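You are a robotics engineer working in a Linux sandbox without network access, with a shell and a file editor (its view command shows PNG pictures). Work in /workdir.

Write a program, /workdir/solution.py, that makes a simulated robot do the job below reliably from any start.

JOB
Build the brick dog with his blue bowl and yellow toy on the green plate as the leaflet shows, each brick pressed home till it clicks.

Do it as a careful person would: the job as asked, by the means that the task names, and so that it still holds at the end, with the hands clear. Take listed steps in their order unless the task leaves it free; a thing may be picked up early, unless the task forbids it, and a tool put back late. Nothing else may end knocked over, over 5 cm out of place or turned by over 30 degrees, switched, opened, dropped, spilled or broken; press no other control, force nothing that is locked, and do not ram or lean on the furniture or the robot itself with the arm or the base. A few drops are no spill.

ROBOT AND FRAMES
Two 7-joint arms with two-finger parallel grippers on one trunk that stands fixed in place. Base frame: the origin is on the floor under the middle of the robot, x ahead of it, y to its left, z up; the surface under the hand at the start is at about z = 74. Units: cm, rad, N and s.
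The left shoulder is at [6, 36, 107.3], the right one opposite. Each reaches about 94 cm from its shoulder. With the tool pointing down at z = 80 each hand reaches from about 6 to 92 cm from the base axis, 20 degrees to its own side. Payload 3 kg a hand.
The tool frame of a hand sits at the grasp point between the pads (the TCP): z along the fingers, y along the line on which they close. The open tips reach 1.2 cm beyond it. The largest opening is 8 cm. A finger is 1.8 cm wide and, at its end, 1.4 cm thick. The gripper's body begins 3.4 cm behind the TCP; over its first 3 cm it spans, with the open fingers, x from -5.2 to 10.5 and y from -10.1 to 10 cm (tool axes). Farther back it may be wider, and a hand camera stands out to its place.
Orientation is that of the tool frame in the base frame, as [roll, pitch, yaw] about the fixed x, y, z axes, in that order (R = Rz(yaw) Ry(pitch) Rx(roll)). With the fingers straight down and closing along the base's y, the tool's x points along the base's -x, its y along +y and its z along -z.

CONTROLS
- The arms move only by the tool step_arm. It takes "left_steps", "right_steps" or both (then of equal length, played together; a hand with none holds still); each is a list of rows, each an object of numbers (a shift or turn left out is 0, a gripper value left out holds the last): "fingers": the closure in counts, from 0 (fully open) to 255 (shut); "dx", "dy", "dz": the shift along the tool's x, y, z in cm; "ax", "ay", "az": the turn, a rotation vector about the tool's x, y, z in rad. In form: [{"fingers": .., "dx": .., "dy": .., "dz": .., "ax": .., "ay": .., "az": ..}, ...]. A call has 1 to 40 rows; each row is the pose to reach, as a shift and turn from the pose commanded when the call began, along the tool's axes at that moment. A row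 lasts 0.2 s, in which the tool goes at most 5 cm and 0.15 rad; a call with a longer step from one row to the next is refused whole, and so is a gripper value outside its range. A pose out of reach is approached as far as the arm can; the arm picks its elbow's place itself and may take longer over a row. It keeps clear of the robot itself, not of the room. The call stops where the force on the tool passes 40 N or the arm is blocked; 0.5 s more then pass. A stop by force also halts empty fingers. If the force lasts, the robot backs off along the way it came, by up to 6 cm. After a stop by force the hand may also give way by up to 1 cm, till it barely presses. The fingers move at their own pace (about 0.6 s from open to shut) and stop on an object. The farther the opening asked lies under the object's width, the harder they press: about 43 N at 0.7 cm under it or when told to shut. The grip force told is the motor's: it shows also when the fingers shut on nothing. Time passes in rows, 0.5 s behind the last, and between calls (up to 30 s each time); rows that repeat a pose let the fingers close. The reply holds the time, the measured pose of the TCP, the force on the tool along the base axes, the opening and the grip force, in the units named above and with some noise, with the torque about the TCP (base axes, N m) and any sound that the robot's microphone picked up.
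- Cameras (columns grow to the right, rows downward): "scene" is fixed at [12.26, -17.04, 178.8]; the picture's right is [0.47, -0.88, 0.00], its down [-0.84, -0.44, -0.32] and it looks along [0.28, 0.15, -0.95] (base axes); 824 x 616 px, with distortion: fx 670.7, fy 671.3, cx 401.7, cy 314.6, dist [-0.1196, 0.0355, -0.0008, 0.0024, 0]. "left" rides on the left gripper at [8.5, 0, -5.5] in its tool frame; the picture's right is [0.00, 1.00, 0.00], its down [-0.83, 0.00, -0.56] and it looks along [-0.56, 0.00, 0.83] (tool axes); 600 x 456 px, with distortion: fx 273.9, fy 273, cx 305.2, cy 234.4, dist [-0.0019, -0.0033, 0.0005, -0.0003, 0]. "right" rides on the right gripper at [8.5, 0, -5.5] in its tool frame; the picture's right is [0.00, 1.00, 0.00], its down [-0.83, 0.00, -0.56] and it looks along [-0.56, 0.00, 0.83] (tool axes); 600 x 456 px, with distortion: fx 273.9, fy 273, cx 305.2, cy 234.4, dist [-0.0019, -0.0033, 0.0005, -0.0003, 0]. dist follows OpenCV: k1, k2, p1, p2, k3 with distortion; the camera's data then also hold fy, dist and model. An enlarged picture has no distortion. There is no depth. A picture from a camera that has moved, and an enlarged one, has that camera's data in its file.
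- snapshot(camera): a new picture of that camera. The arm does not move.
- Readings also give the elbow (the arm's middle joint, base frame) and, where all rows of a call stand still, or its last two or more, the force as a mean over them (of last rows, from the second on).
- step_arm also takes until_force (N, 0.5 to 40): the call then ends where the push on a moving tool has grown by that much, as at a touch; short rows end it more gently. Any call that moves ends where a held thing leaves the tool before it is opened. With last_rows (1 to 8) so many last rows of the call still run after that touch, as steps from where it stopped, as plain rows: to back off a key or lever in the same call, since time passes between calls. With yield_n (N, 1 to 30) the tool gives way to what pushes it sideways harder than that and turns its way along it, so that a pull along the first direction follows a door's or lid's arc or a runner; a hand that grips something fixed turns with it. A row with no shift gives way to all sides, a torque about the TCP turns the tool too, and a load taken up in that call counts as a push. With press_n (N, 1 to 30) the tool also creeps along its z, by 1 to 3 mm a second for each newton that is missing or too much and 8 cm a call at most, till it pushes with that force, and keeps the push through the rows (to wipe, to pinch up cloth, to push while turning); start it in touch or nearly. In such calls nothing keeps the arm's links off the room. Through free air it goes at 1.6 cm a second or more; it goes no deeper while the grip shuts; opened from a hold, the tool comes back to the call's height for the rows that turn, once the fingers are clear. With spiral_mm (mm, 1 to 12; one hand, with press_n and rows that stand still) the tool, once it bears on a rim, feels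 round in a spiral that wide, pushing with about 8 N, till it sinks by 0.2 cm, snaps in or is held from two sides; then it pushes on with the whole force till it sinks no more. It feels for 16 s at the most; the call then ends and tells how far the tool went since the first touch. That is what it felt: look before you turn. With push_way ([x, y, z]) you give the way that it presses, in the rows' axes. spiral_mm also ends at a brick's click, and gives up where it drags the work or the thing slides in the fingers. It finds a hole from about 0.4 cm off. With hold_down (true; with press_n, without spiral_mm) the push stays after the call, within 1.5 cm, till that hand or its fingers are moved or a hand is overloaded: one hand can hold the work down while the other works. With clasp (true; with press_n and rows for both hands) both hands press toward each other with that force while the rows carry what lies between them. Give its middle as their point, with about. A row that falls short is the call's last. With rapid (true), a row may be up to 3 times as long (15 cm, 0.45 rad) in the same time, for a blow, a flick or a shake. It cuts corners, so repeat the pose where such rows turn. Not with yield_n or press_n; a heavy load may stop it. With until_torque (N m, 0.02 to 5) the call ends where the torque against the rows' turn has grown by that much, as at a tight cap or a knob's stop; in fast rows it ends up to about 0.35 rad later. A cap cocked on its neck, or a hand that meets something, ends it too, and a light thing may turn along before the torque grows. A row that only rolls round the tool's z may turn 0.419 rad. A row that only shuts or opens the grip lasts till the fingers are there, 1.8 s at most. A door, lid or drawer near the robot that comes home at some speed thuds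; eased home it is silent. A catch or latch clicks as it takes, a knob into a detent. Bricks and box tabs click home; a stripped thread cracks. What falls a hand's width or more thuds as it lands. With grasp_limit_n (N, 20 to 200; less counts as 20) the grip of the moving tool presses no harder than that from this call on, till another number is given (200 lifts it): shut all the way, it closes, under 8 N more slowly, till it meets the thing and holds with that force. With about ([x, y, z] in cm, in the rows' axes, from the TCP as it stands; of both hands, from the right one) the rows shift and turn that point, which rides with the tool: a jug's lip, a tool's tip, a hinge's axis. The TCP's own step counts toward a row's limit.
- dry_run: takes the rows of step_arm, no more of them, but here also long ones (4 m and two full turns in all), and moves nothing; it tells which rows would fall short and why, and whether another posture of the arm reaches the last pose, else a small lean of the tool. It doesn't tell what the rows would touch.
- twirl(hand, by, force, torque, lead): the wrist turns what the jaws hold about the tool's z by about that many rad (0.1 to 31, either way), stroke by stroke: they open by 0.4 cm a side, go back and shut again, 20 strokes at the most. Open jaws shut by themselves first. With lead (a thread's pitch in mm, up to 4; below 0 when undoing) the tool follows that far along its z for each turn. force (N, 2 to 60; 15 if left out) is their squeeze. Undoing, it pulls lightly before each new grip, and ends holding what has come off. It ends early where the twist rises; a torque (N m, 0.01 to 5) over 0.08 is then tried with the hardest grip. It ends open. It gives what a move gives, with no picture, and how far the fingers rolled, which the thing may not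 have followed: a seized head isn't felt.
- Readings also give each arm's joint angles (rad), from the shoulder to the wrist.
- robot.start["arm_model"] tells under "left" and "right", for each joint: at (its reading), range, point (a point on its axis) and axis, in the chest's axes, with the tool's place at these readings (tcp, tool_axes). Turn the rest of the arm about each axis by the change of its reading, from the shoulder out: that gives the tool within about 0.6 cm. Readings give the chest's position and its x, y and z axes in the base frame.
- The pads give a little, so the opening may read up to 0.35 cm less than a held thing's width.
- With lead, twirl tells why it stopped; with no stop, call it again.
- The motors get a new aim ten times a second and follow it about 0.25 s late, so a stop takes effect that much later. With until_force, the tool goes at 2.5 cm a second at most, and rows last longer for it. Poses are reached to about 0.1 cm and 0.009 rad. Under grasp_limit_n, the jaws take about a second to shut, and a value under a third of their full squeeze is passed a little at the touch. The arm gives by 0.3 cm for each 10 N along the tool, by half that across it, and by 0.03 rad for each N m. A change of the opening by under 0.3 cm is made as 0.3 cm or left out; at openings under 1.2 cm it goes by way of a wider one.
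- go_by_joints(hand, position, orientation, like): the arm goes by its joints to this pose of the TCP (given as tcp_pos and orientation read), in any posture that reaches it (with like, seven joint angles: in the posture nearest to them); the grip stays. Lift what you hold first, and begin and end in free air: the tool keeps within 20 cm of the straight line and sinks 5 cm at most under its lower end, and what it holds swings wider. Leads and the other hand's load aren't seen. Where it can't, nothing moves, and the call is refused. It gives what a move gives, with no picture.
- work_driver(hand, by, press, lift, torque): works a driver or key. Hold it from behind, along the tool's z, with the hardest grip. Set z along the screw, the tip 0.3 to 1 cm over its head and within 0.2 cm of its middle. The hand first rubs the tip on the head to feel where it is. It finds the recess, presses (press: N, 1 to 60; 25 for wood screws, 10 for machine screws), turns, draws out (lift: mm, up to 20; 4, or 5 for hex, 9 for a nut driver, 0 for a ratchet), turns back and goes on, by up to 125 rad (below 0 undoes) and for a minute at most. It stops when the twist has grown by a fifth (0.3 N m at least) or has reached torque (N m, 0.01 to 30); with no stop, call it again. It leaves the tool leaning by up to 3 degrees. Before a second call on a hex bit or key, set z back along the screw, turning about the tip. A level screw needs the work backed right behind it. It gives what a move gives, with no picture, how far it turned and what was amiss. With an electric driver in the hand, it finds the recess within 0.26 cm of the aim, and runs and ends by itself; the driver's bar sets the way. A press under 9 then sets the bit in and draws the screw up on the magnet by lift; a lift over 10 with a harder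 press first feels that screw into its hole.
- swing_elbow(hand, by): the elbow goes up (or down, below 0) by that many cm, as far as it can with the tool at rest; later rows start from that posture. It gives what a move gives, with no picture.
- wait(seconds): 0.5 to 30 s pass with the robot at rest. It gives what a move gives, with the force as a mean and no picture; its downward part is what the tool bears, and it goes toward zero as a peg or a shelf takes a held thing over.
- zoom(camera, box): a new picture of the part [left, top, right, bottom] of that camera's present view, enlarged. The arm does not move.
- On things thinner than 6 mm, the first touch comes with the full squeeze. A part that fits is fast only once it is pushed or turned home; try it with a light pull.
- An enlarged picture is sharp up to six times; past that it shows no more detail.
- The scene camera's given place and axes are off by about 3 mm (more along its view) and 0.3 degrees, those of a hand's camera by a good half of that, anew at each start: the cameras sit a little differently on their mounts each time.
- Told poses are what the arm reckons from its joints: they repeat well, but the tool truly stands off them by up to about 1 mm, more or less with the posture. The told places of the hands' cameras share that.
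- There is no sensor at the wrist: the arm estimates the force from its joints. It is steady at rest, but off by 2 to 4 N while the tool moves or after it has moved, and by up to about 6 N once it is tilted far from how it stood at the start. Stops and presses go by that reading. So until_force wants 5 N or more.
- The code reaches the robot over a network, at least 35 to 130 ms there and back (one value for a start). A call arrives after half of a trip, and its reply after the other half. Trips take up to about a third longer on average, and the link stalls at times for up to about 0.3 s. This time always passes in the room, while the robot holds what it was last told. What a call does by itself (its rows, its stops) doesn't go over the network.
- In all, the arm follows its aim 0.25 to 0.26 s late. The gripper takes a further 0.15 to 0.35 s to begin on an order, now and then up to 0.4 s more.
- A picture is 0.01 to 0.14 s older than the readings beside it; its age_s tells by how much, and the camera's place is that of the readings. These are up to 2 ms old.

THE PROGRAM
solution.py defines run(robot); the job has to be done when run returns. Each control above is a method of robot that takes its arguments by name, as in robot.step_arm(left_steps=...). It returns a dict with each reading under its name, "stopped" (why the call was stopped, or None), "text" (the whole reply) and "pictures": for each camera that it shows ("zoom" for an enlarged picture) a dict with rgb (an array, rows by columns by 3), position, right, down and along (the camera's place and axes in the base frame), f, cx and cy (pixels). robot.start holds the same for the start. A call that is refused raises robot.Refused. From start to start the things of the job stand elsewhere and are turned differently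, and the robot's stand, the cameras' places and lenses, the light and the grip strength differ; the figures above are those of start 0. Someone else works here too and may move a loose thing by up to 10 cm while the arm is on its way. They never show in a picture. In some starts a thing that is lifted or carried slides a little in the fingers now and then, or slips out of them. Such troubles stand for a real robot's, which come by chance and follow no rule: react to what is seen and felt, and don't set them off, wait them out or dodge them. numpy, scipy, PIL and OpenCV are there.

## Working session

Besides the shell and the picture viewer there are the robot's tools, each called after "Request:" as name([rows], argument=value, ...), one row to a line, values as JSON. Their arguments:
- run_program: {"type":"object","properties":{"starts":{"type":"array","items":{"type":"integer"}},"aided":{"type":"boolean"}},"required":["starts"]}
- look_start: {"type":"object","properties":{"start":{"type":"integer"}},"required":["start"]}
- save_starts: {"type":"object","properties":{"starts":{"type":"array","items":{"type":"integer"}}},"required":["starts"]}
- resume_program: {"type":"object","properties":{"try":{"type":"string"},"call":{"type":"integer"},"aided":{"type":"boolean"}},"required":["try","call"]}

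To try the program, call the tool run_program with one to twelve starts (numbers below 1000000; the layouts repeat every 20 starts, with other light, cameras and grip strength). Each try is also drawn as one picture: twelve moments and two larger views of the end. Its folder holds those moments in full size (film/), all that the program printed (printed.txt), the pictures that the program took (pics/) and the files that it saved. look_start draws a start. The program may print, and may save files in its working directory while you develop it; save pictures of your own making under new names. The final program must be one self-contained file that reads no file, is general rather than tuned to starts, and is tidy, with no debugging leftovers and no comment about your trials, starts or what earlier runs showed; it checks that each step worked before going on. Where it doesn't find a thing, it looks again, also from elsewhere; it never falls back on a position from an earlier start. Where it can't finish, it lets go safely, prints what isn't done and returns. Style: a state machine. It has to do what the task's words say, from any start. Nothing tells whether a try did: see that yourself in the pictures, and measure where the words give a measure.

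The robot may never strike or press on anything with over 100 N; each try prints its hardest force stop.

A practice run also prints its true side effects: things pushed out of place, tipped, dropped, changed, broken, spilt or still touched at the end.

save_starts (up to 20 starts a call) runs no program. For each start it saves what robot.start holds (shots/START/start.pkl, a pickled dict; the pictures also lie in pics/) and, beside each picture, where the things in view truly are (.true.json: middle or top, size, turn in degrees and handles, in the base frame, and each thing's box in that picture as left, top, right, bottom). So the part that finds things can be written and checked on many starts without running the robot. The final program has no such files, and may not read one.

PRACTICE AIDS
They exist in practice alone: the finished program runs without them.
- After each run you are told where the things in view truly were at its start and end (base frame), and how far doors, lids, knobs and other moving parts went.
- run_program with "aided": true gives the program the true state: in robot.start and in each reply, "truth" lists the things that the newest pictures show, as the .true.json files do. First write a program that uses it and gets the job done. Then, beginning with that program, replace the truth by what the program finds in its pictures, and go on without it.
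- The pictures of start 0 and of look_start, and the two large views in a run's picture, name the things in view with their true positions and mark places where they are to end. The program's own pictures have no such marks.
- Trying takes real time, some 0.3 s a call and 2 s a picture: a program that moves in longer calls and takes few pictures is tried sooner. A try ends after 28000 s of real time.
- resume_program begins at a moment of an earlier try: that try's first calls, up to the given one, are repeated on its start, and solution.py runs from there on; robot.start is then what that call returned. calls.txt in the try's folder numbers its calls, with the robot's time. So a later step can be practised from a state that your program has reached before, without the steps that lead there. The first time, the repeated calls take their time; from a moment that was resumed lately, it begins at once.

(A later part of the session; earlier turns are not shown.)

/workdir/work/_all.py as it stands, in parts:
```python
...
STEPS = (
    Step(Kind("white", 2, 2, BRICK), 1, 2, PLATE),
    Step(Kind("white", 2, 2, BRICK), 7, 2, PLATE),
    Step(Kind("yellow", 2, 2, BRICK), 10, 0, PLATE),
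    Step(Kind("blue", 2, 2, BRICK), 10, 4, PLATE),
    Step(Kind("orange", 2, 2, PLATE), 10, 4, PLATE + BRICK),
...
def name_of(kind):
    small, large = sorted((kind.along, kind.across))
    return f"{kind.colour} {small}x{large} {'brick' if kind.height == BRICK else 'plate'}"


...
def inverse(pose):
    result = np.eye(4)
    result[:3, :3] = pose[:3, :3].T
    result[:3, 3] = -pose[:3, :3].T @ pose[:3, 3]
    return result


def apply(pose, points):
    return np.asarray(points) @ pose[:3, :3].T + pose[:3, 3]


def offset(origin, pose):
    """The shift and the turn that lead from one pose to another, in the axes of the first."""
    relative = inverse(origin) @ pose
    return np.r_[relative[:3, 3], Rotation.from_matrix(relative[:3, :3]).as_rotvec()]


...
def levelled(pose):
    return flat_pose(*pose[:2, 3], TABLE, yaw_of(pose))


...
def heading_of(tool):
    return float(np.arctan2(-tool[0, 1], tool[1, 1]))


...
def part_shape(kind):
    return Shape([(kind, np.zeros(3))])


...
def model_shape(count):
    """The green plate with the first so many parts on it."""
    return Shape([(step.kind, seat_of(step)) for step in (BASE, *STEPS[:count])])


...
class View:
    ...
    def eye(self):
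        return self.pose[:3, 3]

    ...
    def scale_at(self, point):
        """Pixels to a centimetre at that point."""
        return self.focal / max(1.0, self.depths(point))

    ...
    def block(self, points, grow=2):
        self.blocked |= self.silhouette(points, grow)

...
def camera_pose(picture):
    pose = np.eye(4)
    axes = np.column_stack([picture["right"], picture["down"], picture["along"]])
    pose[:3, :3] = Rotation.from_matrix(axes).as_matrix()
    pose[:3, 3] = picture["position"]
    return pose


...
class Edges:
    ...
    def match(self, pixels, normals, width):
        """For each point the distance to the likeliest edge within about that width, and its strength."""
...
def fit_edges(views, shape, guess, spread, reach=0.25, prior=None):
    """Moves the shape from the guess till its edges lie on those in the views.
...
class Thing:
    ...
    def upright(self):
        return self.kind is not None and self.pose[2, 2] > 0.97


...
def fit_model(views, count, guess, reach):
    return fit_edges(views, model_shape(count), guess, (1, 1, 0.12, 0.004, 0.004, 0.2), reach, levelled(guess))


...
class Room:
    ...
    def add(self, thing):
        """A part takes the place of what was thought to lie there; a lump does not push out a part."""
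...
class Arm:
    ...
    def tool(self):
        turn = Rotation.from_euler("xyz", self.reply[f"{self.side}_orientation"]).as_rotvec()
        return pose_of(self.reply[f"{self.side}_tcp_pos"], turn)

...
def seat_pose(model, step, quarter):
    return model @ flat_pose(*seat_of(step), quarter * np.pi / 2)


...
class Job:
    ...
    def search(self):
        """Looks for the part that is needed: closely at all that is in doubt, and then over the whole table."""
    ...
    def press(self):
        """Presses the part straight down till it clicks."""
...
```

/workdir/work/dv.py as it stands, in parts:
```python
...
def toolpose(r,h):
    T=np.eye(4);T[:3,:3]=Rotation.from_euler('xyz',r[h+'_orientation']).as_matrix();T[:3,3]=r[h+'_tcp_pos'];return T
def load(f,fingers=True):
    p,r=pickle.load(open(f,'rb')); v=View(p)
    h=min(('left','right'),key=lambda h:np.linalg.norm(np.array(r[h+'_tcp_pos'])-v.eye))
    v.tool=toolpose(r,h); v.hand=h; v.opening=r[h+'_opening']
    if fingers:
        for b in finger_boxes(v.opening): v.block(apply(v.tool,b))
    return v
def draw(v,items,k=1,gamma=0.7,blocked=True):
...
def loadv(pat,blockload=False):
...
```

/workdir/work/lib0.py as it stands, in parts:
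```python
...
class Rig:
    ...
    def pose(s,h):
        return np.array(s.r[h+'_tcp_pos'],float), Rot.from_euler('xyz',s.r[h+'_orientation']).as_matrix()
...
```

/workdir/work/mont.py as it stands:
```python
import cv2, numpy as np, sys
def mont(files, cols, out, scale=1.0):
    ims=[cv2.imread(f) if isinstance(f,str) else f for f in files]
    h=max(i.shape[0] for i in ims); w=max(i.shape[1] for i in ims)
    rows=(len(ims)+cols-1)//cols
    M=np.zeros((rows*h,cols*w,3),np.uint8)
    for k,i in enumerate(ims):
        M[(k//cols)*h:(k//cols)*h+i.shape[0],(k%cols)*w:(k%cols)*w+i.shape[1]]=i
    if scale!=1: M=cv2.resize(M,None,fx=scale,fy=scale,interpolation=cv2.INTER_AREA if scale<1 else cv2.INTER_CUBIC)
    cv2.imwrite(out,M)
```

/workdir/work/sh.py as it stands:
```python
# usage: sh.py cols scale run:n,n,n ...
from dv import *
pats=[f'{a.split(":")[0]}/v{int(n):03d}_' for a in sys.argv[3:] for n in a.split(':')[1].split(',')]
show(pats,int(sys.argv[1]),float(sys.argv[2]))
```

View /workdir/work/m0.png

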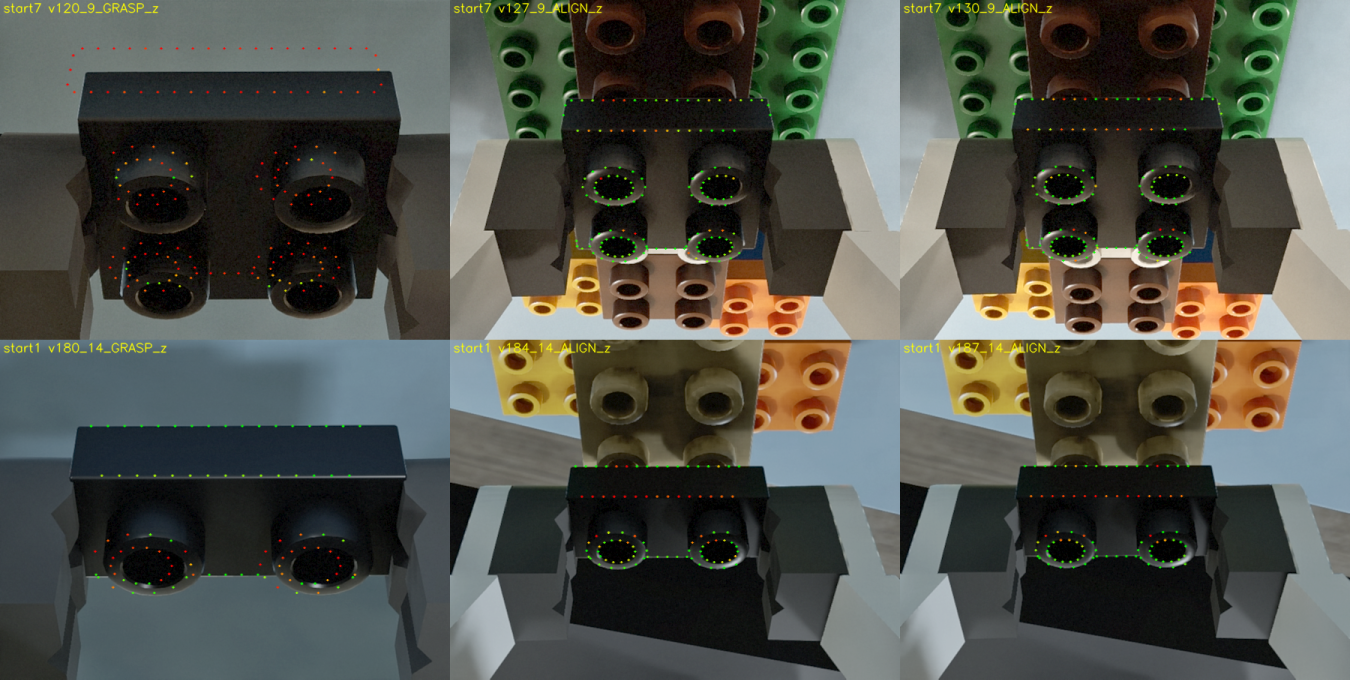

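```bash
cd /workdir/work; cat > t7.py <<'E'
from dv import *
import re
def rel(v,lp=(0.3,0.2,0.3,0.004,0.006,0.006)):
    k=v.load.kind;R=v.room;st=STEPS[R.built]
    f=fit_edges([v],part_shape(k),v.tool@v.load.pose,lp,0.2)
    for i in range(2): f=fit_edges([v],part_shape(k),f.pose,lp,0.08)
    v.block(apply(f.pose,part_shape(k).outline),int(0.15*v.scale_at(v.tool[:3,3]))+1)
    m=fit_edges([v],model_shape(R.built),R.model,(1,1,.3,.004,.004,.1),0.25,levelled(R.model))
    seat=seat_pose(m.pose,st,v.d['quarter'])
    o=offset(seat,f.pose)
    return o*[-10,10,10,1000,1000,1000],f,m
if __name__=='__main__':
  for s in (1,7,12):
    for f in sorted(glob.glob(f'../runs/010_start{s}/v*PRESS_z.pkl')):
        v=loadv(f[8:-4]);o,f,m=rel(v)
        print(s,v.room.built,v.d['side'][0],name_of(v.load.kind).ljust(17),np.round(o[:3],1),np.round(o[3:]),'%.2f %.2f'%(f.support,m.support),'mz %.2f'%m.pose[2,3],np.round((inverse(v.tool)@f.pose)[:3,3],2))
  for p in ('010_start7/v124','010_start7/v127','010_start7/v130','010_start7/v133','010_start1/v184','010_start1/v187'):
    v=loadv(p);o,f,m=rel(v);print(v.name,np.round(o[:3],1),np.round(o[3:]),'%.2f %.2f'%(f.support,m.support),'mz %.2f'%m.pose[2,3],np.round((inverse(v.tool)@f.pose)[:3,3],2))
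E
python t7.py
```

```text
1 0 r white 2x2 brick   [-0.1 -0.   0. ] [-1. -4. -2.] 0.94 0.95 mz 73.87 [-0.09 -0.05  1.98]
1 1 r white 2x2 brick   [-0.2 -0.  -0. ] [-3. -3. -0.] 0.94 0.93 mz 73.94 [-0.03 -0.05  1.9 ]
1 2 r yellow 2x2 brick  [-0.2  0.  -0.2] [-0.  0.  3.] 0.91 0.95 mz 73.98 [-0.03 -0.05  1.82]
1 3 r blue 2x2 brick    [-0.2 -0.1 -0.1] [-3. -6. -5.] 0.95 0.90 mz 74.00 [ 0.02 -0.06  1.82]
1 4 r orange 2x2 plate  [ 0.2 -0.1  0.2] [ 1. -3. -2.] 0.97 0.90 mz 74.01 [ 0.06 -0.07  1.27]
1 5 r brown 2x8 plate   [-0.1 -0.1  0.2] [-5. -3. -1.] 0.87 0.90 mz 74.00 [-0.01 -0.08  1.25]
1 6 r brown 2x4 brick   [0.1 0.  0.3] [ 1.  7. -2.] 0.84 0.91 mz 74.01 [-0.01 -0.09  1.73]
1 7 r white 2x2 brick   [-0.3 -0.  -0.1] [-1. -5. -3.] 0.94 0.93 mz 74.03 [ 0.01 -0.09  1.78]
1 8 r brown 2x2 brick   [-0.1 -0.   0. ] [-0. -3. -2.] 0.93 0.92 mz 74.04 [ 0.01 -0.09  1.75]
1 9 r black 2x2 plate   [-0.2 -0.   0. ] [-0. -8. -1.] 0.76 0.91 mz 74.04 [ 0.06 -0.1   1.28]
1 10 r red 2x2 plate     [-0.3 -0.  -0.2] [-3. -6. -1.] 0.93 0.90 mz 74.03 [-0.   -0.1   1.29]
1 11 r brown 1x2 brick   [-0.  -0.1 -0. ] [-0. -0.  0.] 0.93 0.92 mz 74.04 [ 0.14 -0.1   1.72]
1 12 l beige 2x3 brick   [-0.5  0.1  0.5] [-5.  0.  2.] 0.93 0.81 mz 74.00 [-0.01  0.12  1.85]
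1 13 r white 1x2 plate   [ 0.3 -0.1  0.2] [-1. -2. -4.] 0.90 0.91 mz 74.00 [ 0.09 -0.1   1.27]
7 0 r white 2x2 brick   [-0.1 -0.   0.1] [ 0. -9.  4.] 0.95 0.95 mz 73.98 [ 0.04 -0.09  1.86]
7 1 r white 2x2 brick   [-0.3  0.1  7.7] [  2. -10.   2.] 0.44 0.92 mz 74.00 [ 0.11 -0.08  1.75]
7 2 r yellow 2x2 brick  [-0.1 -0.   0. ] [-1. -2.  3.] 0.91 0.95 mz 74.04 [ 0.13 -0.08  1.77]
7 3 r blue 2x2 brick    [ 0.  -0.1  3.5] [-1.  4.  1.] 0.34 0.77 mz 74.02 [ 0.04 -0.09  1.68]
7 4 r orange 2x2 plate  [-0.5  0.1 -0.2] [2. 6. 5.] 0.89 0.77 mz 74.01 [ 0.12 -0.08  1.26]
7 5 r brown 2x8 plate   [-0.1 -0.2  0.2] [-1.  2. -0.] 0.83 0.84 mz 74.04 [ 0.06 -0.1   1.25]
7 6 r brown 2x4 brick   [-0.  -0.1  0.3] [-1. -6. -2.] 0.84 0.93 mz 74.02 [ 0.02 -0.1   1.79]
7 7 r white 2x2 brick   [-0.2 -0.  -0.1] [ 1. -7. -0.] 0.94 0.92 mz 74.05 [-0.01 -0.09  1.83]
7 8 r brown 2x2 brick   [-0.1 -0.1  0.1] [ 1. -4.  2.] 0.90 0.92 mz 74.04 [ 0.06 -0.09  1.74]
12 0 r white 2x2 brick   [-0.1  0.   0. ] [-1. -7. -1.] 0.91 0.95 mz 73.91 [-0.01 -0.06  1.93]
12 1 r white 2x2 brick   [-0.1  0.1  0.1] [ 0. -4.  1.] 0.93 0.93 mz 73.94 [-0.04 -0.06  1.94]
12 2 r yellow 2x2 brick  [-0.  0.  0.] [ 0. -2.  2.] 0.90 0.94 mz 74.01 [ 0.02 -0.06  1.89]
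12 3 r blue 2x2 brick    [-0.5  0.  -0.2] [-0.  1. -5.] 0.79 0.75 mz 74.00 [-0.08 -0.06  1.82]
12 4 r orange 2x2 plate  [-0.1  0.1  0. ] [2. 2. 1.] 0.91 0.73 mz 74.00 [-0.06 -0.06  1.3 ]
12 5 r brown 2x8 plate   [-1.8  0.1  0.5] [ 5. -3. -0.] 0.83 0.50 mz 73.99 [-0.01 -0.07  1.3 ]
12 6 r brown 2x4 brick   [ 0.3 -0.1  0.2] [-2. 10.  0.] 0.86 0.90 mz 74.02 [ 0.08 -0.07  1.84]
12 7 r white 2x2 brick   [-0.3  0.  -0.1] [ 3. -6. -0.] 0.90 0.90 mz 74.07 [ 0.08 -0.07  1.8 ]
12 8 r brown 2x2 brick   [-0.1  0.1  0.1] [ 4. -4.  4.] 0.90 0.90 mz 74.07 [ 0.07 -0.08  1.79]
12 9 r black 2x2 plate   [-0.1  0.1  0.2] [ 0. -8.  2.] 0.85 0.90 mz 74.02 [ 0.02 -0.08  1.34]
12 10 r red 2x2 plate     [-0.2  0.  -0.1] [ 3. -7.  4.] 0.91 0.89 mz 74.08 [ 0.05 -0.08  1.28]
12 11 r brown 1x2 brick   [-1.4  0.2  1. ] [ 1.  4. -1.] 0.86 0.91 mz 74.02 [ 0.24 -0.09  1.73]
12 12 r beige 2x3 brick   [ 0.1 -0.   0.4] [ 3. -8.  0.] 0.91 0.85 mz 74.02 [ 0.08 -0.09  1.8 ]
12 13 r white 1x2 plate   [-0.6  0.   0.6] [2. 2. 2.] 0.85 0.88 mz 74.01 [ 0.11 -0.08  1.31]
12 14 r black 1x2 plate   [1.6 0.7 2.5] [ -1.  10. -21.] 0.75 0.45 mz 74.12 [ 0.01 -0.07  1.34]
12 15 r brown 2x2 brick   [ 1.  -0.1  0.7] [0. 2. 1.] 0.90 0.79 mz 74.00 [ 0.11 -0.07  1.79]
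start7 v124_9_ALIGN_z [ 2.6 -0.1 13.4] [3. 5. 2.] 0.56 0.90 mz 74.18 [ 0.01 -0.02  1.15]
start7 v127_9_ALIGN_z [ 2.1  0.2 12. ] [-3. -1.  1.] 0.84 0.89 mz 74.18 [0.01 0.15 1.15]
start7 v130_9_ALIGN_z [ 2.4 -0.5 11.2] [3. 1. 2.] 0.80 0.89 mz 74.20 [0.05 0.15 1.12]
start7 v133_9_ALIGN_z [ 1.4 -0.4 11.5] [3. 0. 2.] 0.83 0.90 mz 74.19 [0.04 0.15 1.12]
start1 v184_14_ALIGN_z [ 2.2  0.  11.8] [-3.  1. -3.] 0.71 0.93 mz 74.00 [0.12 0.13 1.24]
start1 v187_14_ALIGN_z [ 1.5 -0.6 11.3] [ 1.  0. -2.] 0.72 0.85 mz 74.02 [0.12 0.13 1.24]
```

```bash
cd /workdir; python - <<'E'
import re
for s in (1,12):
    st=None;out=''
    for l in open(f'runs/010_start{s}/log.txt'):
        m=re.match(r' *[\d.]+ ([A-Z_]+) (\d+)',l)
        if m:
            st=m[1]
            if st=='PRESS': out+=f' | {m[2]}:'
        elif st=='PRESS' and 'until' in l:
            e=re.search(r'err mm\[(.*?)\]',l)[1].split();F=re.search(r'F \[(.*?)\]',l)[1].split(',')[2]
            out+=f" e{e[0]},{e[1]},{e[2]} F{F.strip()}"+(' CLICK' if 'click' in l else '')+(' POP' if 'pop' in l else '')+(' stop' if 'stopped' in l else '')+';'
    print(s,out)
E
```

```text
1  | 0: e-0.5,-0.1,-5.4 F14.8 CLICK; | 1: e-0.2,0.1,-5.1 F16.0 CLICK; | 2: e-0.6,0.2,-9.6 F3.7 stop; | 2: e0.1,0.6,-5.6 F0.7 CLICK stop; | 3: e-0.1,0.,-5.2 F16.7 CLICK; | 4: e-0.2,0.1,-5.1 F18.0 CLICK; | 5: e-1.1,-0.,-7.8 F23.8 CLICK; | 6: e-0.6,-0.1,-8. F21.0 CLICK; | 7: e0.2,-0.2,-5.4 F3.6 CLICK stop; | 8: e0.4,-0.,-5.5 F1.6 CLICK stop; | 9: e-0.,0.2,-5. F18.3 CLICK; | 10: e-0.2,-0.6,-5.4 F0.2 CLICK stop; | 11: e-0.3,0.,-3.9 F14.0 CLICK; | 12: e0.4,0.7,-5.6 F10.4; e0.4,0.8,-7.4 F13.9 CLICK; | 13: e-0.3,-0.1,-3.8 F6.2 CLICK; | 14: e-0.5,1.3,-7.6 F16.0 POP; | 14: e-0.6,1.1,-7.4 F14.1 POP; | 14: e-0.6,1.1,-7.1 F13.5; | 14: e-0.7,1.1,-6.9 F14.2; | 14: e-0.,1.1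,-8.7 F17.4; | 14: e0.3,0.7,-8.6 F16.1;
12  | 0: e-1.2,0.2,-5.2 F11.7 CLICK; | 1: e-0.9,0.5,-5. F12.4 CLICK; | 2: e-0.8,-0.8,-4.8 F12.4 CLICK; | 3: e0.6,-0.6,-8.5 F21.8; | 3: e0.5,-0.4,-4.6 F12.8 CLICK; | 4: e0.4,-0.6,-4.2 F12.4 CLICK; | 5: e-1.2,0.5,-10.5 F21.1; e-1.4,0.6,-9.8 F20.6 CLICK; | 6: e-1.1,0.2,-10.4 F20.1; e-1.1,0.3,-9.7 F18.2 CLICK; | 7: e-0.6,0.2,-4.9 F11.8 CLICK; | 8: e-0.5,0.5,-5.1 F13.6 CLICK; | 9: e-0.6,-0.,-4.6 F8.7 CLICK; | 10: e-1.,0.4,-8.9 F20.5; | 10: e-0.6,0.2,-5.1 F10.6 CLICK; | 11: e-1.,0.4,-3.4 F7.0 CLICK; | 12: e-1.,0.2,-9.4 F21.2; | 12: e-0.6,0.1,-5.1 F11.4 CLICK; | 13: e-1.1,0.1,-4.2 F9.1 CLICK; | 14: e0.4,-0.2,-7.2 F17.0; | 14: e0.8,-0.7,-6.9 F15.2; | 15: e0.9,-0.5,-8.7 F19.3; | 15: e0.8,-0.2,-8.9 F21.9; | 15: e0.5,-0.1,-8.3 F18.4; | 15: e0.8,-0.4,-8.7 F18.2; | 15: e0.9,-0.6,-8.5 F19.8; | 15: e0.7,-0.5,-5.1 F13.1; e0.9,-0.5,-6.8 F16.8 CLICK;
```

```bash
cd /workdir/work; cat > t8.py <<'E'
from dv import *
for a,b in (('010_start7/v126','010_start7/v127'),('010_start1/v183','010_start1/v184'),('010_start1/v041','010_start1/v042')):
    try: w,c=loadv(a,True),loadv(b,True)
    except Exception as e: print(e);continue
    R=c.room;print(w.name,c.name,R.model[:3,3],c.d['quarter'])
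    for V in ([w],[c],[w,c]):
        m=fit_model(V,R.built,R.model,0.2);print(len(V),m.pose[:3,3],offset(levelled(m.pose),m.pose)[3:],round(m.support,2),m.count,'seat',seat_pose(m.pose,STEPS[R.built],0)[:3,3],'part',(c.tool@c.load.pose)[:3,3])
ims=[]
for p in ('010_start7/v126','010_start7/v127'):
    v=loadv(p,True);m=fit_model([v],v.room.built,v.room.model,.2);ims.append(draw(v,[(model_shape(v.room.built),m.pose)],1.5,.6))
mont(ims,2,'m0.png')
E
python t8.py
```

```text
start7 v126_9_ALIGN start7 v127_9_ALIGN_z [58.425 -6.849 74.177] 0
1 [58.454 -6.835 74.134] [-0.001  0.001  0.   ] 0.78 1500 seat [61.63  -6.479 79.257] part [61.782 -6.5   80.453]
1 [58.448 -6.853 74.171] [-0.001 -0.001 -0.   ] 0.9 695 seat [61.636 -6.498 79.286] part [61.782 -6.5   80.453]
2 [58.462 -6.844 74.179] [ 0.    -0.001  0.   ] 0.8 2193 seat [61.646 -6.48  79.295] part [61.782 -6.5   80.453]
start1 v183_14_ALIGN start1 v184_14_ALIGN_z [ 41.768 -22.461  74.015] 0
1 [ 41.803 -22.482  74.005] [ 0.  0. -0.] 0.77 1500 seat [ 36.504 -24.301  81.684] part [ 36.641 -24.258  82.804]
1 [ 41.779 -22.495  74.002] [ 0.001 -0.     0.   ] 0.93 335 seat [ 36.486 -24.315  81.684] part [ 36.641 -24.258  82.804]
2 [ 41.798 -22.486  74.016] [ 0.001 -0.001  0.   ] 0.79 1833 seat [ 36.509 -24.306  81.7  ] part [ 36.641 -24.258  82.804]
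start1 v041_1_APPROACH_z start1 v042_1_GRASP_z [ 41.617 -22.425  73.843] 2
1 [ 41.617 -22.425  73.843] [ 0.002 -0.001  0.   ] 0.0 0 seat [ 38.582 -23.438  74.486] part [ 56.877 -34.903  78.014]
1 [ 41.617 -22.425  73.843] [ 0.002 -0.001  0.   ] 0.0 0 seat [ 38.582 -23.438  74.486] part [ 56.877 -34.903  78.014]
2 [ 41.617 -22.425  73.843] [ 0.002 -0.001  0.   ] 0.0 0 seat [ 38.582 -23.438  74.486] part [ 56.877 -34.903  78.014]
```

View /workdir/work/m0.png

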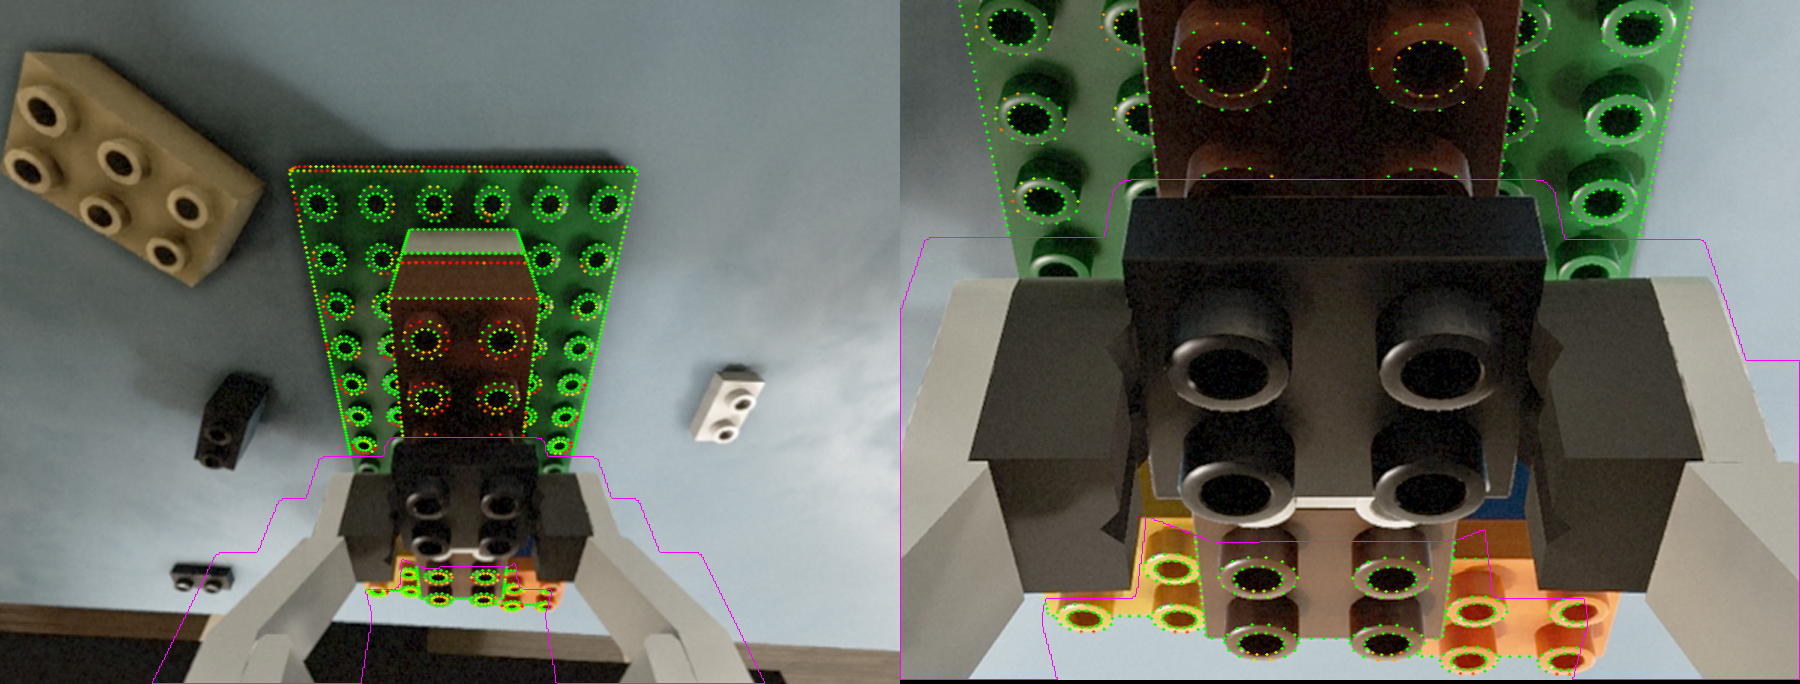

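```bash
cd /workdir/work; python - <<'E'
from dv import *
for s in (1,7,12):
    st=pickle.load(open(f'../shots/{s}/start.pkl','rb'))
    seen=set()
    for f in sorted(glob.glob(f'../runs/010_start{s}/v00*.pkl')):
        d=pickle.load(open(f,'rb'));h=d['side']
        if h in seen: continue
        seen.add(h)
        M=inverse(toolpose(st,h))@camera_pose(st['pictures'][h]);U=inverse(d['tool'])@d['told']
        print(s,h,M[:3,3],U[:3,3],offset(M,U)[3:],st['pictures'][h]['f'],st[h+'_tcp_pos'])
E
grep -n "left the\|TUMBLED\|FALSE" ../runs/010_start1/log.txt | cut -c1-260 | grep -v "force on the tool"; grep -A12 "SEARCH 1[03]" ../runs/010_start1/log.txt | grep -v rows | cut -c1-120 | head -24
```

```text
1 left [ 8.45   0.003 -5.44 ] [ 8.46  -0.007 -5.44 ] [ 0. -0. -0.] 273.9 [61.3, 19.33, 106.69]
1 right [ 8.5    0.003 -5.5  ] [ 8.5    0.013 -5.5  ] [ 0.  0. -0.] 273.9 [53.0, -31.99, 100.05]
7 left [ 8.43   0.027 -5.39 ] [ 8.42   0.007 -5.41 ] [-0. -0.  0.] 273.9 [54.17, 20.81, 105.48]
7 right [ 8.53   0.026 -5.49 ] [ 8.55   0.016 -5.5  ] [ 0.    -0.     0.001] 273.9 [52.56, -25.05, 100.11]
12 left [ 8.59  -0.029 -5.42 ] [ 8.58  -0.029 -5.42 ] [ 0.    -0.     0.001] 273.9 [50.4, 11.44, 99.65]
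12 right [ 8.49  -0.043 -5.46 ] [ 8.51  -0.043 -5.45 ] [0. 0. 0.] 273.9 [44.31, -32.42, 107.59]
536: 297.2     r 12 rows -> [ 38.45 -23.4   86.36] h19 err mm[  48.3 -265.3   70.3] mrad[  4   1 846] F [-0.2, 0.2, 0.4] o 0.0  stopped in row 4 (right hand): the held thing left the tool; the commanded pose is now the measured one FALSE 
701: 401.2     r 11 rows -> [ 48.65 -20.03  88.35] h19 err mm[  46.4 -150.5   87.6] mrad[   5   -3 -742] F [-0.6, -1.0, -0.7] o 0.0  stopped in row 5 (right hand): the held thing left the tool; the commanded pose is now the measured one FALSE 
 297.2 SEARCH 10 red 2x2 plate
 299.3     pic v130_10_SEARCH
 299.3     pic v131_10_SEARCH_z
 299.3     + red 2x2 plate [43.36 -56.45 73.99 y51.0] 0.93  
 299.3 CHOOSE 10 red 2x2 plate
 299.3     plan right red 2x2 plate cost 0.0 ready True cpu 0.0
 299.3 APPROACH 10 red 2x2 plate
 301.6     pic v132_10_APPROACH
 301.6     + lump [2.39 9.49] [32.21 -65.48 74.00 y0.0] 0.00  
 301.6     + lump [5.79 5.39] [76.20 -70.72 74.00 y0.0] 0.00  
 301.6     + lump [7.04 7.23] [92.43 -51.68 74.00 y0.0] 0.00  
--
 401.2 SEARCH 13 white 1x2 plate
 403.3     pic v165_13_SEARCH
 403.3     pic v166_13_SEARCH_z
 403.3     + white 1x2 plate [49.31 -41.13 74.00 y74.2] 0.95  
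 403.3     pic v167_13_SEARCH_z
 403.3     pic v168_13_SEARCH_z
 403.3     + black 1x2 brick [41.89 -0.79 74.01 y15.8] 0.70  
 403.3     + lump [25.74 13.44] [42.33 42.06 74.00 y0.0] 0.00  
 403.3     + lump [4.31 5.35] [80.91 23.32 74.00 y0.0] 0.00  
 403.3 CHOOSE 13 white 1x2 plate
 403.3     plan right white 1x2 plate cost 0.1 ready True cpu 0.0
 403.3 APPROACH 13 white 1x2 plate
```

```bash
cd /workdir/work; python - <<'E'
from dv import *
for p in ('010_start7/v123','010_start7/v124','010_start7/v125','010_start7/v126','010_start7/v127','010_start1/v183','010_start1/v184'):
    v=loadv(p);print(v.name,v.tool[:3,3],v.tool[:3,2],v.load.pose[:3,3],v.load.pose[:3,2],offset(np.eye(4),v.d['correction']))
E
grep -n "learn\|correction" ../runs/010_start7/log.txt | tail -3; grep -B3 "ALIGN 9" ../runs/010_start7/log.txt | head -5 | cut -c1-150
```

```text
start7 v123_9_ALIGN [61.85  -6.47  81.783] [ 0.005 -0.003 -1.   ] [-0.137 -0.013  1.285] [-0.  0. -1.] [ 0.004 -0.1    0.112 -0.001 -0.    -0.   ]
start7 v124_9_ALIGN_z [61.851 -6.471 81.782] [ 0.005 -0.003 -1.   ] [-0.137 -0.013  1.285] [-0.  0. -1.] [ 0.004 -0.1    0.112 -0.001 -0.    -0.   ]
start7 v125_9_ALIGN_z [61.954 -6.46  81.643] [-0.002  0.003 -1.   ] [-0.134 -0.015  1.263] [-0.  0. -1.] [ 0.004 -0.1    0.112 -0.001 -0.    -0.   ]
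start7 v126_9_ALIGN [61.825 -6.348 81.632] [-0.002  0.003 -1.   ] [-0.068  0.148  1.198] [ 0.001  0.    -1.   ] [ 0.004 -0.1    0.112 -0.001 -0.    -0.   ]
start7 v127_9_ALIGN_z [61.835 -6.349 81.651] [-0.002  0.003 -1.   ] [-0.068  0.148  1.198] [ 0.001  0.    -1.   ] [ 0.004 -0.1    0.112 -0.001 -0.    -0.   ]
start1 v183_14_ALIGN [ 36.54  -24.156  84.113] [ 0.001  0.001 -1.   ] [0.062 0.13  1.299] [-0.  0. -1.] [ 0.009 -0.001  0.022  0.001 -0.    -0.   ]
start1 v184_14_ALIGN_z [ 36.54  -24.156  84.103] [ 0.     0.001 -1.   ] [0.062 0.13  1.299] [-0.  0. -1.] [ 0.009 -0.001  0.022  0.001 -0.    -0.   ]
400: 209.6     correction mm[ 0.   0.3 -0.6] mrad[-1  0  0]
441: 230.4     correction mm[ 0.   0.4 -0.7] mrad[0 0 0]
484: 258.4     correction mm[ 0.  -1.   1.1] mrad[-1  0  0]
 258.4     model [58.38 -6.80 74.27 y-173.5] mm[-3.6  0.2  2.6] mrad[1 2 5] sup 0.82
 258.4     found ('[58.38 -6.80 74.27 y-173.5]', 'agree 0.93 area 171')
 258.4     correction mm[ 0.  -1.   1.1] mrad[-1  0  0]
 258.4 ALIGN 9 black 2x2 plate
--
```

```bash
cd /workdir/work; python - <<'E'
from dv import *
N=np.eye(4);N[:3,3]=[8.5,0,-5.5]
rows=[]
for f in sorted(glob.glob('../runs/005_start0/p*hover.pkl'))+sorted(glob.glob('../runs/005_start0/p*after.pkl'))+sorted(glob.glob('../runs/008_start0/p*.pkl'))[:1]:
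    p,r=pickle.load(open(f,'rb'));C=camera_pose(p)
    h=min(('left','right'),key=lambda h:np.linalg.norm(np.array(r[h+'_tcp_pos'])-C[:3,3]));T=toolpose(r,h)
    M=inverse(T)@C
    rows.append((h,round(np.degrees(heading_of(T))),M[:3,3].round(2),(C[:3,3]-apply(T,N[:3,3])).round(2),M[:3,2].round(3),M[:3,0].round(3)))
for r in sorted(rows,key=lambda r:r[:2])[::2]: print(*r)
E
```

```text
left -86 [ 8.57  0.02 -5.43] [ 0.02  0.07 -0.07] [-0.562 -0.     0.827] [0.001 1.    0.   ]
left -86 [ 8.51  0.02 -5.42] [ 0.02  0.01 -0.08] [-0.563 -0.     0.827] [-0.  1.  0.]
left -85 [ 8.61 -0.01 -5.46] [-0.02  0.11 -0.04] [-0.562  0.     0.827] [0.001 1.    0.   ]
left -75 [ 8.57 -0.   -5.41] [-0.02  0.06 -0.09] [-0.563  0.001  0.826] [ 0.001  1.    -0.   ]
left -29 [ 8.51  0.08 -5.42] [ 0.03  0.07 -0.08] [-0.563 -0.     0.827] [0.001 1.    0.001]
left 9 [ 8.47  0.03 -5.45] [ 0.02  0.03 -0.05] [-0.561  0.001  0.828] [-0.     1.    -0.001]
right -30 [ 8.52 -0.03 -5.44] [-0.03 -0.02 -0.06] [-0.562  0.001  0.827] [ 0.001  1.    -0.   ]
right 9 [ 8.54 -0.01 -5.5 ] [-0.04 -0.02  0.  ] [-0.562 -0.     0.827] [0. 1. 0.]
right 24 [ 8.52  0.02 -5.45] [-0.03  0.01 -0.05] [-0.562 -0.001  0.827] [-0.     1.     0.001]
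right 36 [ 8.55  0.01 -5.49] [-0.05 -0.02 -0.01] [-0.562  0.001  0.827] [ 0.     1.    -0.001]
right 61 [ 8.51  0.05 -5.48] [-0.05  0.02 -0.02] [-0.561  0.001  0.828] [ 0.001  1.    -0.001]
right 90 [ 8.53  0.02 -5.47] [-0.02  0.01 -0.04] [-0.562  0.     0.827] [-0.  1. -0.]
right 94 [ 8.49  0.05 -5.45] [-0.05  0.01 -0.05] [-0.562  0.001  0.827] [-0.001  1.    -0.001]
right 94 [ 8.49  0.03 -5.48] [-0.03  0.01 -0.02] [-0.561  0.001  0.828] [ 0.  1. -0.]
right 94 [ 8.47  0.04 -5.5 ] [-0.04  0.02  0.  ] [-0.563  0.002  0.827] [ 0.001  1.    -0.001]
right 94 [ 8.5  -0.01 -5.5 ] [ 0.01  0.   -0.  ] [-0.561  0.001  0.828] [-0.     1.    -0.001]
right 95 [ 8.5   0.07 -5.5 ] [-0.07 -0.   -0.  ] [-0.563  0.001  0.827] [ 0.     1.    -0.001]
right 103 [ 8.48 -0.   -5.46] [ 0.    0.02 -0.04] [-0.563 -0.     0.827] [0.001 1.    0.001]
```

```bash
cd /workdir/work
grep -A14 "APPROACH 13" ../runs/010_start12/log.txt | head -16 | cut -c1-200; grep -A7 "APPROACH 16" ../runs/010_start12/log.txt | head -8 | cut -c1-150; grep -c lump ../runs/010_start*/log.txt;grep -B6 -A3 "SEARCH 4" ../runs/010_start7/log.txt | cut -c1-120
```

```text
 358.0 APPROACH 13 white 1x2 plate
 360.4     r 7 rows -> [ 45.37 -11.58  82.34] h-40 err mm[-0.3 -0.2  0. ] mrad[-1 -2 -3] F [1.1, 0.9, 1.6] o 5.09    
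 360.4     pic v160_13_APPROACH
 360.4     pic v161_13_APPROACH_z
 360.4     + white 1x2 plate [45.43 -11.53 74.01 y156.7] 0.95  
 360.4 GRASP 13 white 1x2 plate
 362.1     r 3 rows -> [ 45.43 -11.53  78.34] h-40 err mm[-0.5 -0.5  0.1] mrad[6 0 0] F [-0.6, 1.0, 2.5] o 5.09    
 364.1     r 7 rows -> [ 45.43 -11.53  75.34] h-40 err mm[0.1 0.4 0.5] mrad[6 0 0] F [-1.8, 1.3, 0.2] o 5.09    until
 365.7     r 1 rows -> [ 45.44 -11.52  75.32] h-40 err mm[-0.1  0.4 -0.1] mrad[2 0 2] F [0.2, -0.4, 0.0] o 3.36    
 366.9     r 1 rows -> [ 45.45 -11.51  75.32] h-41 err mm[-0.   0.3 -0.1] mrad[2 0 2] F [0.3, -0.4, 0.0] o 5.06    
 368.1     r 3 rows -> [ 45.43 -11.53  82.34] h-40 err mm[ 0.1 -0.1  0. ] mrad[-1  0  0] F [-1.7, 1.3, 1.5] o 5.06    
 368.1 APPROACH 13 white 1x2 plate
 369.1     r 2 rows -> [ 45.43 -11.53  82.34] h-40 err mm[ 0.1 -0.1  0.2] mrad[-1  0  0] F [-1.6, 1.3, 1.6] o 5.06    
 369.1     pic v162_13_APPROACH
 369.1     + lump [ 0.73 12.62] [33.01 -16.31 74.00 y0.0] 0.00  
 369.1     pic v163_13_APPROACH_z
 504.5 APPROACH 16 black 1x2 brick
 507.9     r 12 rows -> [46.61 12.91 82.85] h157 err mm[-0.5  0.8 -0.1] mrad[ 4 -2  0] F [-0.6, 0.8, 1.5] o 4.79    
 507.9     pic v212_16_APPROACH
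 507.9     pic v213_16_APPROACH_z
 507.9     + lump [3.08 3.64] [48.01 12.17 74.00 y0.0] 0.00  (not added)
 507.9 CHOOSE 16 black 1x2 brick
 507.9 SEARCH 16 black 1x2 brick
 510.2     r 6 rows -> [46.54 12.86 92.  ] h157 err mm[ 0.4 -0.7 -0.6] mrad[-1  0 -1] F [0.1, 0.1, 0.7] o 4.79    
../runs/010_start1/log.txt:34
../runs/010_start12/log.txt:30
../runs/010_start7/log.txt:3
 113.4 APPROACH 4 orange 2x2 plate
 115.6     r 7 rows -> [ 68.94 -17.18  82.34] h142 err mm[0.4 0.2 0.3] mrad[-2 -4  0] F [-0.6, -0.2, -1.7] o 4.79    
 115.6     pic v065_4_APPROACH
 115.6     pic v066_4_APPROACH_z
 115.6     + lump [4.67 4.58] [69.06 -17.32 74.00 y0.0] 0.00  (not added)
 115.6 CHOOSE 4 orange 2x2 plate
 115.6 SEARCH 4 orange 2x2 plate
 117.9     r 6 rows -> [ 68.96 -17.21  92.  ] h142 err mm[-0.4 -0.6  0.5] mrad[ 0  1 -2] F [-0.4, -1.0, -1.7] o 4.79    
 117.9     pic v067_4_SEARCH
 117.9     pic v068_4_SEARCH_z
```

```bash
cd /workdir && ls src work runs && wc -l src/*.py && cat build.sh
```

```text
runs:
002_start0
003_start0
004_start0
005_start0
006_start0
006_start20
007_start1
007_start10
007_start12
007_start14
007_start16
007_start19
007_start2
007_start4
007_start7
007_start9
008_start0
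009_start0
010_start1
010_start12
010_start7

src:
a_base.py
b_shape.py
c_view.py
d_find.py
e_model.py
f_room.py
g_arm.py
h_plan.py
i_job.py
z_dev.py

work:
_all.py
chkleaf.py
colstat.py
dv.py
geo.py
leaflet.png
leaflet_s.png
lib0.py
m0.png
m1.png
m2.png
m3.png
m4.png
mont.py
sh.py
stitch.py
t1.py
t2.py
t3.py
t4.py
t5.py
t6.py
t7.py
t8.py
truth.py
  137 src/a_base.py
  116 src/b_shape.py
  176 src/c_view.py
  261 src/d_find.py
   78 src/e_model.py
  112 src/f_room.py
  184 src/g_arm.py
  104 src/h_plan.py
  445 src/i_job.py
   57 src/z_dev.py
 1670 total
#!/bin/bash
# build.sh [final]
cd /workdir
if [ "$1" = final ]; then cat src/[a-y]_*.py > solution.py; else cat src/[a-z]_*.py > solution.py; fi
python -m py_compile solution.py && wc -l solution.py
```

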